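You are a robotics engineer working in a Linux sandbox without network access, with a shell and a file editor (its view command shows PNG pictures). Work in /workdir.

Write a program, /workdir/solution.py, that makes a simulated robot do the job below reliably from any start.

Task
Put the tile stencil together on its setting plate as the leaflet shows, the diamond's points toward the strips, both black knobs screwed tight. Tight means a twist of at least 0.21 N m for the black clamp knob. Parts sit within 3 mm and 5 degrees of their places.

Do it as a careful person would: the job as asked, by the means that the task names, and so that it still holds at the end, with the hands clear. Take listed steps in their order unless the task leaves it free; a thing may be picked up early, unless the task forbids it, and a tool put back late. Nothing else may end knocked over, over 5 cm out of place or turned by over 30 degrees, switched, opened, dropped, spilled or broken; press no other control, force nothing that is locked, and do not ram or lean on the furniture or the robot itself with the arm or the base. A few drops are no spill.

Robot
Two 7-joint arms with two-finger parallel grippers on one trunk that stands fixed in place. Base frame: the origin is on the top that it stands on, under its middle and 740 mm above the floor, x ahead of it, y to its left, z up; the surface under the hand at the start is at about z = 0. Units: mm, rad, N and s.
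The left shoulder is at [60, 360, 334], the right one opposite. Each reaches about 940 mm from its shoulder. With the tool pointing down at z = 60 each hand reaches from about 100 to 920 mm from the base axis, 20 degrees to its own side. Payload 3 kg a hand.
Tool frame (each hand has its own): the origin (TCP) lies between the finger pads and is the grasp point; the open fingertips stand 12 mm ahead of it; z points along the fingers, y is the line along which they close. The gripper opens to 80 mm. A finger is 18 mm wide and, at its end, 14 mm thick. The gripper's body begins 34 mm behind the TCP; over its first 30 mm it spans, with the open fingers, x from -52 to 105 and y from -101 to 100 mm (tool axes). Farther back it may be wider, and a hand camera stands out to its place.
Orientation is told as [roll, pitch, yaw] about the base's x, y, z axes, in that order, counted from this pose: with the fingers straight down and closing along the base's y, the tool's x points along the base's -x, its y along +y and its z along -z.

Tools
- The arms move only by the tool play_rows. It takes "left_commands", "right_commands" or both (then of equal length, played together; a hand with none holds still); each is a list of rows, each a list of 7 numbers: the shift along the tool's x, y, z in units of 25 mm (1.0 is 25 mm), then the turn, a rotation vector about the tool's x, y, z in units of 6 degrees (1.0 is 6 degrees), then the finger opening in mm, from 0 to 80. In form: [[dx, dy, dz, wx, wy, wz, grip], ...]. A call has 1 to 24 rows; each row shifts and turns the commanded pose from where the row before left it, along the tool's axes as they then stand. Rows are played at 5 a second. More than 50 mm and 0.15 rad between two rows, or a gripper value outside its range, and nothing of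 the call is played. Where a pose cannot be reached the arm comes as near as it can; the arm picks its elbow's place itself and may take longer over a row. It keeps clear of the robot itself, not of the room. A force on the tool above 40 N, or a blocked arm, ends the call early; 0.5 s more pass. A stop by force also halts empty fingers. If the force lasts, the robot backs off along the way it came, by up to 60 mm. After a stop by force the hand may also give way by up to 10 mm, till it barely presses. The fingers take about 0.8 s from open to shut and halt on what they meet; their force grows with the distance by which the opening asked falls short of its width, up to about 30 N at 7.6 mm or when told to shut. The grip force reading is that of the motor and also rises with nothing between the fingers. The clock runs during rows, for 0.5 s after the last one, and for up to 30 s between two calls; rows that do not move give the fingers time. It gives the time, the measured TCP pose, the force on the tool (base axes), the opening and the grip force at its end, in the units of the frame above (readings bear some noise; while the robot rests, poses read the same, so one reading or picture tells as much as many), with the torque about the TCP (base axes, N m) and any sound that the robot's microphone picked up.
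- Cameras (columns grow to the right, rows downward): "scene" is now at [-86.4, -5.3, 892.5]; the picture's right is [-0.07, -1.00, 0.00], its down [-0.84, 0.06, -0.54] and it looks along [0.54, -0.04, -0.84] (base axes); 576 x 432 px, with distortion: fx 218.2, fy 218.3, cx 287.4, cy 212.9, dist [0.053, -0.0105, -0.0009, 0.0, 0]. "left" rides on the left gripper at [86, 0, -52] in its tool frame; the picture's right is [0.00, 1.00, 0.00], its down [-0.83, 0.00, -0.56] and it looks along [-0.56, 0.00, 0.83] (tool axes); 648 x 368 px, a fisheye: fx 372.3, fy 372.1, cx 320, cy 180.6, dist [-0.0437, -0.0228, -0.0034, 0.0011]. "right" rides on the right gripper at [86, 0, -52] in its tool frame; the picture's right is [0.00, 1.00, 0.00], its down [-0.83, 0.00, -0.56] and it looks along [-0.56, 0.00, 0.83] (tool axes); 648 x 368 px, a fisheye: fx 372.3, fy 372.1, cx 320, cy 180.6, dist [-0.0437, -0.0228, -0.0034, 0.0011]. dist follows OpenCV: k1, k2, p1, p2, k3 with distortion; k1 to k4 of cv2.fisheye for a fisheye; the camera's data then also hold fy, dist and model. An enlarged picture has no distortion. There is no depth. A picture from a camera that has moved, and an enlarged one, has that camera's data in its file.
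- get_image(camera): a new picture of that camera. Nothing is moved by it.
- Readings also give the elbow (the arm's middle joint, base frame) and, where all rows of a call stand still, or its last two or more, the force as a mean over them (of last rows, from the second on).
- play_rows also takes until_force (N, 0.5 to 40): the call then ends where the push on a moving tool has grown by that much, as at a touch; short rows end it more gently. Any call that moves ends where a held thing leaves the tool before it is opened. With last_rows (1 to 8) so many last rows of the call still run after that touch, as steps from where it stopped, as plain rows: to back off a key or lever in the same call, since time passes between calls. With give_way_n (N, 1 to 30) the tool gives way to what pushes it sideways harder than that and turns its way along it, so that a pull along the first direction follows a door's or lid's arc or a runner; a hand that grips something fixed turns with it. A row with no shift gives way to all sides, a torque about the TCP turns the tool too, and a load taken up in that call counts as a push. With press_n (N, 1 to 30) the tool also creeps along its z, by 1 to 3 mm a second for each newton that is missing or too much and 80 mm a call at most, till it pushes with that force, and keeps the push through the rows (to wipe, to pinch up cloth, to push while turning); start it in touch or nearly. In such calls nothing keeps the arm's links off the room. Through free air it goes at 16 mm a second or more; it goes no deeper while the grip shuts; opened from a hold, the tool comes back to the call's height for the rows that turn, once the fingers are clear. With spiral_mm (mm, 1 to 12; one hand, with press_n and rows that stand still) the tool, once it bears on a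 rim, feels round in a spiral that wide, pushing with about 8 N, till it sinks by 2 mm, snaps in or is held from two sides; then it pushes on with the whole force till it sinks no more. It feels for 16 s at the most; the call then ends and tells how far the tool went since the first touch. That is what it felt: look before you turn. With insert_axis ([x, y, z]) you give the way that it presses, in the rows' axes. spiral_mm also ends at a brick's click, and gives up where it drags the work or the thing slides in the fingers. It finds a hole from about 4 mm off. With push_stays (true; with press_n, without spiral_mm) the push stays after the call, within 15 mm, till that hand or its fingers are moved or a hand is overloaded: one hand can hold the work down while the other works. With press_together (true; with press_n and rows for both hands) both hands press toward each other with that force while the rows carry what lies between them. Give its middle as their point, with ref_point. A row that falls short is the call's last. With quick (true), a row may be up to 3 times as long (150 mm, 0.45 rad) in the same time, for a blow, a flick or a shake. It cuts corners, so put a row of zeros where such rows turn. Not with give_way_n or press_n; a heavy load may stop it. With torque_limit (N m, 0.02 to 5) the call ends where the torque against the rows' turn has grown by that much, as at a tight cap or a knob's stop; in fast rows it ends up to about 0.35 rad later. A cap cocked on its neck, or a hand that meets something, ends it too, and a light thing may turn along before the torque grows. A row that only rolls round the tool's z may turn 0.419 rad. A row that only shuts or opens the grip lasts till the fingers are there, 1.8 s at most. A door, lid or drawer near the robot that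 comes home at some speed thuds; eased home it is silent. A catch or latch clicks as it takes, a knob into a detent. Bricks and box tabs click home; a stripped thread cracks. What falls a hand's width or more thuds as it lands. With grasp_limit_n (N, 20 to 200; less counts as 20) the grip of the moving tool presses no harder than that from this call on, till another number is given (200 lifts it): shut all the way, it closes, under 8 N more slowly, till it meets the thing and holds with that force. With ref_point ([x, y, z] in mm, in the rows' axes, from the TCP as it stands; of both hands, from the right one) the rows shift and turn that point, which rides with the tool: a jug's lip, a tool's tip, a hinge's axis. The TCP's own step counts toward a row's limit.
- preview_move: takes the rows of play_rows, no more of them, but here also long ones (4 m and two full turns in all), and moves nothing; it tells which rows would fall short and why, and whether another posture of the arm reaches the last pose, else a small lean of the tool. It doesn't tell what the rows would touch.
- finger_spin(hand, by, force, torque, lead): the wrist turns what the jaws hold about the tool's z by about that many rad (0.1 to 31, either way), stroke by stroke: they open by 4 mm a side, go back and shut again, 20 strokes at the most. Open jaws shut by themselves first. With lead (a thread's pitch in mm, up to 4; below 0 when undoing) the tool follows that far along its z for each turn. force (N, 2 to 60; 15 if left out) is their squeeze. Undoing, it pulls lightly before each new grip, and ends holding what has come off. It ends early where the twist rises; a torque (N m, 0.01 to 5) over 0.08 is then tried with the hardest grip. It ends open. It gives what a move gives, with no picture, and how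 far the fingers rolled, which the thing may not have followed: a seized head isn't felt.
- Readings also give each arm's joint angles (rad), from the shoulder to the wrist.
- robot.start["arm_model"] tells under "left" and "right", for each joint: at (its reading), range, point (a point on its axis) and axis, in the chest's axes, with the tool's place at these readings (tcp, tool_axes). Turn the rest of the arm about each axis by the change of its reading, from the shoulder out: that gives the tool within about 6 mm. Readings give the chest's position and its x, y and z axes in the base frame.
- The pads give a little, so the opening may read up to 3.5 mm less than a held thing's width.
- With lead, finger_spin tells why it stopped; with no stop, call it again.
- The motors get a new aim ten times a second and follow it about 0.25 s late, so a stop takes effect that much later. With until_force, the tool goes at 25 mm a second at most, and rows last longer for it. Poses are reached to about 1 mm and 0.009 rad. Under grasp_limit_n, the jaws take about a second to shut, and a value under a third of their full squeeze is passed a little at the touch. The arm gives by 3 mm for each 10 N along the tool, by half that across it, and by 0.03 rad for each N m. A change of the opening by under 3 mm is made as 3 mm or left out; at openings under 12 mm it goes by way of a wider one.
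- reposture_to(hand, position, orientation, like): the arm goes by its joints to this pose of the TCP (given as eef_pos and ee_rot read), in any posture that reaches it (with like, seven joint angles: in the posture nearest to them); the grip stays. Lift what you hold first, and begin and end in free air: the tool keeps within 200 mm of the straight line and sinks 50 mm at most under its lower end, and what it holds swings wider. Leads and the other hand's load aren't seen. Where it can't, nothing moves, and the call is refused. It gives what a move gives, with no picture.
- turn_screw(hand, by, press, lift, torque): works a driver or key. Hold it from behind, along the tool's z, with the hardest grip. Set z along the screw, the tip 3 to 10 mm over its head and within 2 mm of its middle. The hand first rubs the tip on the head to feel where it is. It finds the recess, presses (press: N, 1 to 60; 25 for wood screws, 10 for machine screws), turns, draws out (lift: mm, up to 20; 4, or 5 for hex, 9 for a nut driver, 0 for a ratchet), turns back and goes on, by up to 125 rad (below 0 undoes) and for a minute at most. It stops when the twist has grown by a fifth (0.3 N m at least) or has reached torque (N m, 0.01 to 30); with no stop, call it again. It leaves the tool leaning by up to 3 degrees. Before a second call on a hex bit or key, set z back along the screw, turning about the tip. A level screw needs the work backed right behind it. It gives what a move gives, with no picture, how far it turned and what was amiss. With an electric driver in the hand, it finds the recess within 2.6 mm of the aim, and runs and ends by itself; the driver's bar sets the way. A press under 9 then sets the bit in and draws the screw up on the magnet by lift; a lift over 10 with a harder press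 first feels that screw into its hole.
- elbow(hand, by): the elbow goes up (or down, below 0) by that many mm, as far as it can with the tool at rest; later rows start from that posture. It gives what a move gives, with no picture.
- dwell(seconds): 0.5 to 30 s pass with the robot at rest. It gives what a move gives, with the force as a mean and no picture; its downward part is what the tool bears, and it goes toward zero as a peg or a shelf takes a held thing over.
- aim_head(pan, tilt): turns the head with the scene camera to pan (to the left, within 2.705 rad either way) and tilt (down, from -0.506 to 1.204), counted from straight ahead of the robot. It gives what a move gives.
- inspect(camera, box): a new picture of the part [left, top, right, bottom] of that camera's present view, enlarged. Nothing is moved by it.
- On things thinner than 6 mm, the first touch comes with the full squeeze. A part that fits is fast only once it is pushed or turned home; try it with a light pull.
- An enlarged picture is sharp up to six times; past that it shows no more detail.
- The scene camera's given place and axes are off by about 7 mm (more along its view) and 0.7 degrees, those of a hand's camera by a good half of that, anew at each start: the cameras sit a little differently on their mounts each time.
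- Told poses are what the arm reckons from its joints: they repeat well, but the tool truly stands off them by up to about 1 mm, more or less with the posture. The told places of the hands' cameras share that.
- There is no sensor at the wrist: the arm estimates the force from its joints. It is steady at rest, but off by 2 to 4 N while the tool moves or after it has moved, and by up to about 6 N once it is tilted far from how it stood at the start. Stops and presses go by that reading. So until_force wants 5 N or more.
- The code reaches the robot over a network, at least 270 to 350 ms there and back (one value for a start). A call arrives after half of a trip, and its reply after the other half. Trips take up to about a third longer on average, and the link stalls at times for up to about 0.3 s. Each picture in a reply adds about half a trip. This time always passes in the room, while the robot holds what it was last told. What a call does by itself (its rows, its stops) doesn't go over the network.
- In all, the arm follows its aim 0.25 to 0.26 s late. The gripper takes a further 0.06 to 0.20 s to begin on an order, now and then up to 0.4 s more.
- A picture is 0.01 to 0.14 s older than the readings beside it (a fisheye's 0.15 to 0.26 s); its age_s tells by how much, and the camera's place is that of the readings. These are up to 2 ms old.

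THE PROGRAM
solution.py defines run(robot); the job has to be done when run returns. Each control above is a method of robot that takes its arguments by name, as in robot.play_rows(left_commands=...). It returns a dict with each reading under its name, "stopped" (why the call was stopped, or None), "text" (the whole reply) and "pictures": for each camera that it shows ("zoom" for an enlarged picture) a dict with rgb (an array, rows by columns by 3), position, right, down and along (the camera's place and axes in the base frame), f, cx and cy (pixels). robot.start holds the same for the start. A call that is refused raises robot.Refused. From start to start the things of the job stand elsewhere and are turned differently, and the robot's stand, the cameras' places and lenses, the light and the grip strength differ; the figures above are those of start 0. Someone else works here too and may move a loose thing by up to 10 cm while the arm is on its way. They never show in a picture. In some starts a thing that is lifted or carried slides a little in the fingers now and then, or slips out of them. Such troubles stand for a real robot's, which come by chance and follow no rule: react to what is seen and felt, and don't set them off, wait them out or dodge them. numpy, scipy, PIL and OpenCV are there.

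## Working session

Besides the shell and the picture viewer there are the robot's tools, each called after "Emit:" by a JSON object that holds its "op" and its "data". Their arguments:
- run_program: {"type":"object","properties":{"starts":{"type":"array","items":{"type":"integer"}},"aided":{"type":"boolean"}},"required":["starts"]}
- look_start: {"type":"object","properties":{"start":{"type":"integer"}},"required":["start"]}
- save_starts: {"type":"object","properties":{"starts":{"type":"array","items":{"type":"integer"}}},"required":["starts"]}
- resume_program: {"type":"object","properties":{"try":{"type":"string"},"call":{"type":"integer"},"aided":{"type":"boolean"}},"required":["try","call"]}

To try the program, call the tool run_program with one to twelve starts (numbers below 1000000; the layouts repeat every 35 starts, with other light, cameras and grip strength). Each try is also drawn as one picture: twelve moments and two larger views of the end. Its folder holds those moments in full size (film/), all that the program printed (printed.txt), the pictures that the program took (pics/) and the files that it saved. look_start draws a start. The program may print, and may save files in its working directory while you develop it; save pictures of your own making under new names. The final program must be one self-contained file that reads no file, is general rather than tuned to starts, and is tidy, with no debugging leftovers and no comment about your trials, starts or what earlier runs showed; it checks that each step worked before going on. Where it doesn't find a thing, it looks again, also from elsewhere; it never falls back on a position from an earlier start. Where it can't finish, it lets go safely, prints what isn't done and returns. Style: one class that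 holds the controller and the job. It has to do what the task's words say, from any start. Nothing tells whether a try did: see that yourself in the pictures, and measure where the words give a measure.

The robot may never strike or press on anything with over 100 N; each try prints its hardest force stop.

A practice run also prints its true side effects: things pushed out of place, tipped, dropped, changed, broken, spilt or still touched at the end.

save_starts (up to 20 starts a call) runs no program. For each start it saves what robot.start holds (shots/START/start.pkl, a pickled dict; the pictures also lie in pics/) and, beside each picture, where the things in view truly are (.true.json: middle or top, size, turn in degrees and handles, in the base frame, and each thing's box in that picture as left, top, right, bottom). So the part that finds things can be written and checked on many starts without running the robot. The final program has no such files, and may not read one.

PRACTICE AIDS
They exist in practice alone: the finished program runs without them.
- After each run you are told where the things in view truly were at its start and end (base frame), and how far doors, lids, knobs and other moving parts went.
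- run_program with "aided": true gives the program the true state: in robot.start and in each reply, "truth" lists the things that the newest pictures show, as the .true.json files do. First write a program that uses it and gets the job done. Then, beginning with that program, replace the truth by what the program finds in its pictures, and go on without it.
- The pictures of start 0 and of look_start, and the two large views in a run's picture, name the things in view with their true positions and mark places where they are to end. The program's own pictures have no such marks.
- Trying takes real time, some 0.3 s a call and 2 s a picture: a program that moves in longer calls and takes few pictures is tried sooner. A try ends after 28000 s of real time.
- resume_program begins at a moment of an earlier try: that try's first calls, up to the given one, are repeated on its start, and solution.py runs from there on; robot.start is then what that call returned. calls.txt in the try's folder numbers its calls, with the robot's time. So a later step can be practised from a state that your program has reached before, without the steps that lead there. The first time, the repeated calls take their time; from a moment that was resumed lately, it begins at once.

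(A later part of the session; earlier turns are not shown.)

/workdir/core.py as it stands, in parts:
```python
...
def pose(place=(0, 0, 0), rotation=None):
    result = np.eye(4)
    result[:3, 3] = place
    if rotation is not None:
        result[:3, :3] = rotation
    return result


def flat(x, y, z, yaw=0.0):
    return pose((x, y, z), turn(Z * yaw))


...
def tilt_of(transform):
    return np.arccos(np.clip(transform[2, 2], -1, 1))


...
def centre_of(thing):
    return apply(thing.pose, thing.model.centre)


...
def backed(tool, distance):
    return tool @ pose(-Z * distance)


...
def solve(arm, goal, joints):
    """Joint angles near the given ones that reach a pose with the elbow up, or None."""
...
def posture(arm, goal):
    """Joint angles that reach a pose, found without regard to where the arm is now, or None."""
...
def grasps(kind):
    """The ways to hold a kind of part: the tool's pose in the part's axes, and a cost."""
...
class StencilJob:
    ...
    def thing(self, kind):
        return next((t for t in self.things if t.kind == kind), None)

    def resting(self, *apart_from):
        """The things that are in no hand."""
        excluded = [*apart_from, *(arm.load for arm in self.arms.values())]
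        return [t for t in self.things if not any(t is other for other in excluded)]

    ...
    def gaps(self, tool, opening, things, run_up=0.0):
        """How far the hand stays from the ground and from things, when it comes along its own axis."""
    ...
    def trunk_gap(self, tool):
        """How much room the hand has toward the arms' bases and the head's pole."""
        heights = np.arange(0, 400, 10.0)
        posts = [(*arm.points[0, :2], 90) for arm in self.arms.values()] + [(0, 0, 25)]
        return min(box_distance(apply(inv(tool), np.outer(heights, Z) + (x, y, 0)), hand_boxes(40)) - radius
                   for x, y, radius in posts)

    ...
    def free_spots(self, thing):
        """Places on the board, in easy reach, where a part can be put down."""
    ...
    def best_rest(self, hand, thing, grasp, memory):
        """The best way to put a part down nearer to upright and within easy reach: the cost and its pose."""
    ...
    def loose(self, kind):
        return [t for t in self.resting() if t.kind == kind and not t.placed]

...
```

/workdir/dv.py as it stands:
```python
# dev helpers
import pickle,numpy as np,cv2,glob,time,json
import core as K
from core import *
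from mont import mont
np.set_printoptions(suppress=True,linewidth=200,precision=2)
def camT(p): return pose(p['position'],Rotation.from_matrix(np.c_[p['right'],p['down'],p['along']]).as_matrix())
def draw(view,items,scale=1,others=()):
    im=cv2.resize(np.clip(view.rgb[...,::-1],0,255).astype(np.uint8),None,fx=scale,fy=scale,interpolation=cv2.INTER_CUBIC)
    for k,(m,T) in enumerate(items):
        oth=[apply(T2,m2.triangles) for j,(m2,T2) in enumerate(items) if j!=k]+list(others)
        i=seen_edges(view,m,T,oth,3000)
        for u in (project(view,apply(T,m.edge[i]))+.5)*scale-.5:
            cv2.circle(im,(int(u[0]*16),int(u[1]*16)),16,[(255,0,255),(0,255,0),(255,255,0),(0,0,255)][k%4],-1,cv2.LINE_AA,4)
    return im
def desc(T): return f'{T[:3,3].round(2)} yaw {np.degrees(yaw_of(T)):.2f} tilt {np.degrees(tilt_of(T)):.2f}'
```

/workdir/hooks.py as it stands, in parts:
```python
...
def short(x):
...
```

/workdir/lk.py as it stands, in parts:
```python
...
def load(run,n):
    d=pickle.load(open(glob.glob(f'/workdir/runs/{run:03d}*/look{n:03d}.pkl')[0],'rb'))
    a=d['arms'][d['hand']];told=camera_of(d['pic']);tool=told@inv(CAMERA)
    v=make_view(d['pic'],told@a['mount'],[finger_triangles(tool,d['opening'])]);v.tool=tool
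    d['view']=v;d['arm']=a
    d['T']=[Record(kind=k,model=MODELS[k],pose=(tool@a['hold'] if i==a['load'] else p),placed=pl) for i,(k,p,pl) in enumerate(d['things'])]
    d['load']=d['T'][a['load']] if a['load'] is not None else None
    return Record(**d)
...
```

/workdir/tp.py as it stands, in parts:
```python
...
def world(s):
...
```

View /workdir/v/a.png

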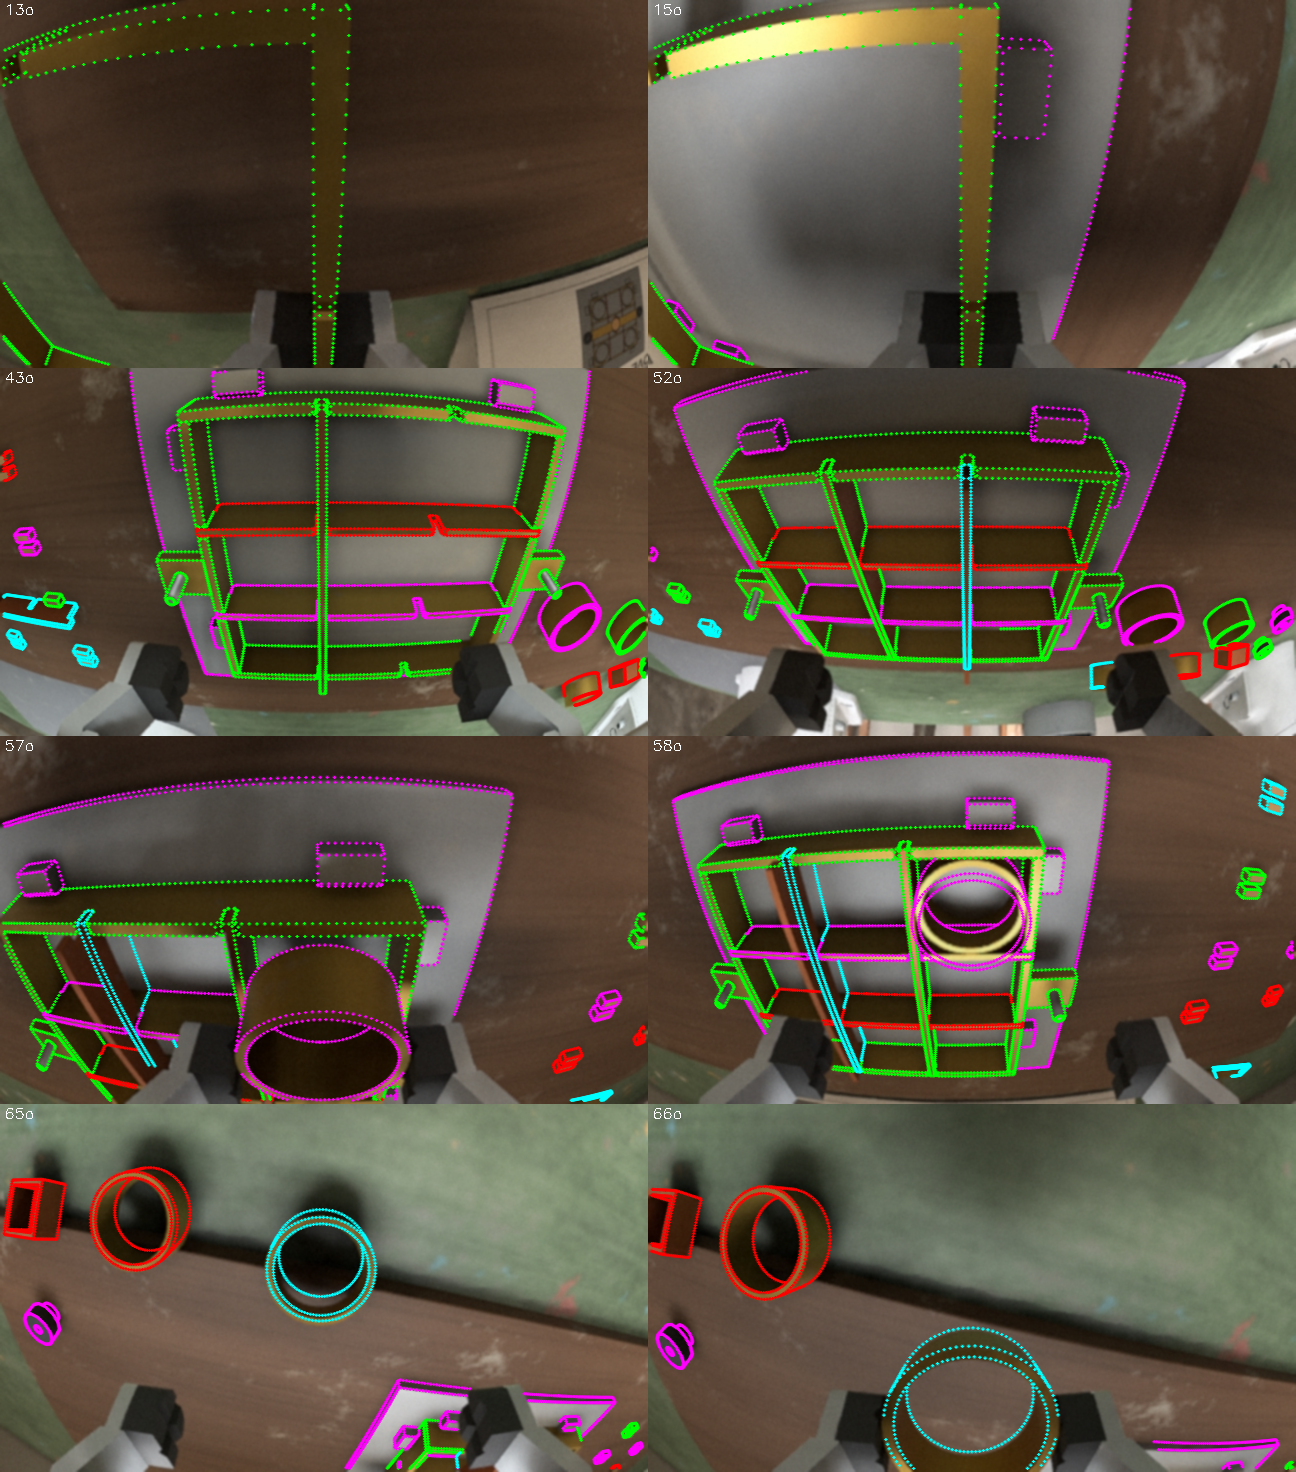

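```bash
cd /workdir; export OMP_NUM_THREADS=1 OPENBLAS_NUM_THREADS=1; cat > t5.py <<'E'
from tp import *
from collections import Counter
for s,kind,pos in ((24,'knob',(168,-236)),(13,'knob',(207,-381)),(17,'diamond',(174,-333))):
    j=world(s)
    th=min(j.loose(kind),key=lambda t:norm(centre_of(t)[:2]-pos))
    j.things=[t for t in j.things if t is th or t.kind not in PARTS or t.kind=='frame']
    j.thing('frame').pose=j.thing('plate').pose@flat(0,0,6)
    print(s,short(th),th.pose[:3,2])
    for hand in HANDS:
        C=Counter();ok=[]
        for g in grasps(kind):
            tool=th.pose@g.tool
            if tilt_of(tool)<=2.2: continue
            if j.trunk_gap(tool)<=0: C['trunk']+=1;continue
            q=posture(j.arms[hand],tool)
            if q is None: C['ik']+=1;continue
            if solve(j.arms[hand],backed(tool,70),q) is None: C['ik2']+=1;continue
            gr,gap=j.gaps(tool,g.width+STRADDLE,j.resting(),35)
            if gr<.8: C['ground']+=1;continue
            if gap<.8: C['gap']+=1;continue
            C['ok']+=1;ok.append((round(np.degrees(g.yaw)),g.lean,j.best_rest(hand,th,g,{})[0].__round__(1) if len(ok)<8 else 0))
        print(hand,dict(C),ok[:14],j.free_spots(th))
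E
timeout 300 python3 t5.py | cut -c1-600
```

```text
24 knob(177.4,-237.5,13.5 y-54.0 t90.0) [-0.99  0.16  0.  ]
left {'trunk': 168, 'ok': 6, 'ground': 68, 'ik': 22, 'ik2': 6} [(0, 120, inf), (180, -120, inf), (0, 120, inf), (180, -120, inf), (0, 120, inf), (0, 135, inf)] [array([ 353., -210.,   12.]), array([ 353., -180.,   12.]), array([ 353., -150.,   12.])]
right {'trunk': 168, 'ik': 37, 'ground': 64, 'ok': 1} [(0, 135, inf)] [array([ 353., -210.,   12.]), array([ 353., -180.,   12.]), array([ 353., -150.,   12.])]
13 knob(209.1,-381.0,2.5 y-0.0 t13.0) [-0.22  0.    0.97]
left {'trunk': 392, 'ground': 58, 'ik': 50, 'ik2': 4} [] [array([ 353., -310.,   12.]), array([ 353., -280.,   12.]), array([ 353., -250.,   12.])]
right {'trunk': 392, 'ik': 67, 'ground': 45} [] [array([ 353., -310.,   12.]), array([ 353., -280.,   12.]), array([ 353., -250.,   12.])]
17 diamond(179.5,-333.0,8.0 y93.5 t30.0) [-0.5   0.    0.87]
left {'trunk': 48, 'ground': 2, 'ok': 2} [(90, -60, inf), (90, -60, inf)] [array([ 353., -310.,   12.]), array([ 353., -280.,   12.]), array([ 353., -250.,   12.])]
right {'trunk': 48, 'ground': 2, 'ik': 2} [] [array([ 353., -310.,   12.]), array([ 353., -280.,   12.]), array([ 353., -250.,   12.])]
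```

```bash
cd /workdir; python3 - <<'E'
import json,numpy as np
rows=[]
for s in range(25):
    t=json.load(open(f'shots/{s}/pics/000_scene.true.json'));th=t['things'] if isinstance(t,dict) else t
    for x in th:
        c=np.array(x['centre']);d=np.hypot(c[0]-60,c[1]+360);dp=np.hypot(*c[:2])
        if (d<200 or dp<160) and 'board' not in x['name']: rows.append((round(d),round(dp),s,x['name'].split()[-1],c.round().astype(int).tolist(),x['tilt']))
for r in sorted(rows): print(*r,end=' | ')
E
cat runs/010_start24/printed.txt | head -30 | cut -c1-260
```

```text
117 376 17 diamond [174, -333, 17] 30 | 134 317 9 knob [162, -273, 10] 0 | 135 291 17 knob [143, -254, 10] 0 | 139 303 11 knob [156, -260, 10] 0 | 139 306 4 knob [158, -262, 10] 0 | 143 325 18 diamond [174, -274, 18] 22 | 144 301 19 knob [159, -255, 10] 0 | 146 277 3 knob [141, -239, 10] 180 | 146 315 5 knob [171, -265, 10] 0 | 148 334 0 knob [184, -279, 11] 15 | 148 434 13 knob [207, -381, 11] 13 | 154 366 12 knob [203, -304, 22] 0 | 156 371 13 knob [207, -308, 22] 0 | 161 294 21 knob [169, -241, 10] 0 | 162 371 3 knob [212, -304, 22] 0 | 164 290 24 knob [168, -236, 13] 90 | 164 323 1 knob [191, -261, 22] 0 | 167 321 16 knob [192, -257, 22] 0 | 167 408 18 knob [226, -340, 22] 0 | 169 255 2 knob [142, -212, 10] 0 | 171 316 15 knob [192, -251, 22] 0 | 171 345 7 knob [208, -275, 22] 0 | 174 316 12 knob [194, -249, 22] 0 | 178 248 14 diamond [143, -203, 11] 0 | 180 277 8 knob [171, -218, 10] 0 | 180 350 5 knob [218, -274, 22] 0 | 182 303 20 knob [192, -234, 22] 0 | 188 249 5 ring [153, -197, 11] 0 | 189 257 1 knob [161, -200, 10] 0 | 190 291 10 diamond [189, -221, 23] 0 | 191 230 24 diamond [137, -185, 11] 0 | 193 249 15 knob [157, -193, 10] 0 | 193 251 12 diamond [159, -194, 11] 0 | 193 256 16 knob [164, -197, 10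] 0 | 194 271 11 diamond [177, -205, 19] 26 | 200 356 22 knob [236, -266, 22] 0 | 290 157 24 ring [135, -80, 11] 0 | 324 138 2 ring [131, -44, 11] 0 | 336 153 14 ring [149, -36, 11] 0 | 340 134 20 ring [131, -28, 11] 0 | 363 132 8 ring [132, -4, 11] 0 | 366 132 16 ring [132, -1, 11] 0 | 368 146 10 ring [146, -2, 11] 0 | 384 139 9 ring [138, 16, 11] 0 | right 315 2 OOOO. O.... ..... 
right 315 -2 OOpO. ..... ..... 
right 365 2 O.... ..... ..... 
right 365 -2 ..... ..... ..... 
right 415 2 ..... ..... ..... 
right 415 -2 ..... ..... ..... 
left 315 2 Oppp. ..... ..... 
left 315 -2 Oppp. ..... ..... 
left 365 2 ..... ..... ...pp 
left 365 -2 ..... ..... ..ppp 
left 415 2 ..... ...pp ppppO 
left 415 -2 ..... ..ppp ppppO 
1.5707963267948966 315 refused it found no way there; nothing moved
1.5707963267948966 365 refused it found no way there; nothing moved
-1.5707963267948966 315 refused it found no way there; nothing moved
-1.5707963267948966 365 refused it found no way there; nothing moved
```

```bash
cd /workdir; grep " look " runs/012_start4/log.txt | awk 'NR%4==0' | sed 's/.*-> //' | cut -c1-150; cat runs/012_start4/calls.txt | sed -n 100,104p | cut -c1-300
```

```text
view4 call 22 tool(323.4,115.3,150.0 y-136.8 t179.7) q[ 0.44 -0.2   0.35  2.85  0.14  0.49  1.41] F[-2.3, -0.5, -1.1] 
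view8 call 37 tool(348.5,142.0,125.9 y-119.8 t174.2) q[ 0.98  0.43  0.07  2.03 -0.04  0.78  0.03] F[0.0, -1.3, 0.2] 
view12 call 49 tool(445.9,-132.6,103.0 y171.5 t179.5) q[ 0.8   0.17 -0.25  2.57  0.09  0.4   0.62] F[-0.6, -0.5, -0.3] 
view16 call 65 tool(280.5,149.7,92.2 y-90.0 t179.4) q[ 0.97  0.42  0.18  2.2  -0.16  0.52 -0.29] F[-3.5, -0.9, -0.1] 
view20 call 82 tool(330.0,153.6,67.9 y89.9 t178.5) q[ 0.59  0.09  0.04  2.88 -0.14  0.18 -0.8 ] F[-0.9, -0.5, -1.8] 
view24 call 98 tool(248.9,487.3,81.5 y89.4 t149.9) q[ 0.28 -0.21 -1.16  3.01  0.25  0.63 -2.65] F[-1.3, -0.5, 0.0] 
view28 call 107 tool(378.4,207.2,69.2 y90.1 t145.9) q[ 1.15  0.18 -0.79  2.76  1.59  0.68 -2.68] F[-1.2, 0.3, -0.5] 
view32 call 124 tool(359.6,431.2,81.9 y89.9 t174.7) q[ 0.67 -0.05 -1.02  2.97 -0.63  0.23 -1.3 ] F[-1.3, -0.5, -0.2] 
view36 call 133 tool(359.4,173.8,63.7 y-0.0 t174.8) q[ 1.41  0.21 -0.61  2.83  0.9   0.1  -3.23] F[-1.7, -0.9, -0.3] 
view40 call 142 tool(374.2,174.8,67.6 y0.3 t176.5) q[ 1.48  0.22 -0.82  2.76  0.61  0.35 -3.06] F[-1.2, -1.4, -1.7] 
view44 call 155 tool(304.7,456.9,98.4 y-90.4 t150.3) q[ 0.41 -0.22 -1.06  2.96  0.38  0.64  0.62] F[-2.9, -1.7, -0.3] 
view48 call 173 tool(365.2,126.1,72.8 y-0.5 t156.4) q[ 0.14  0.84  0.84  1.92 -0.35  0.91 -2.01] F[-1.4, -1.0, 0.4] 
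view52 call 185 tool(410.1,124.5,109.5 y-0.3 t165.0) q[ 0.14  0.74  0.82  1.89 -0.4   0.92 -1.99] F[-2.2, -0.7, -1.3] 
view56 call 199 tool(305.6,198.7,68.7 y179.2 t179.5) q[ 0.98  0.59  0.18  1.98 -0.19  0.59  1.3 ] F[-1.2, -1.7, -0.8] 
view60 call 215 tool(272.2,-96.0,86.1 y-175.8 t179.8) q[ 0.7   0.01  0.19  2.91 -0.01  0.23  0.83] F[-1.3, -1.7, -0.5] 
view64 call 227 tool(401.6,197.9,114.1 y-179.8 t179.6) q[ 0.88  0.61  0.16  1.8  -0.14  0.74  1.11] F[-1.9, -0.7, -0.6] 
100 196.2 s play_rows
101 196.6 s get_image
102 199.1 s play_rows
103 199.4 s get_image
104 202.0 s play_rows
```

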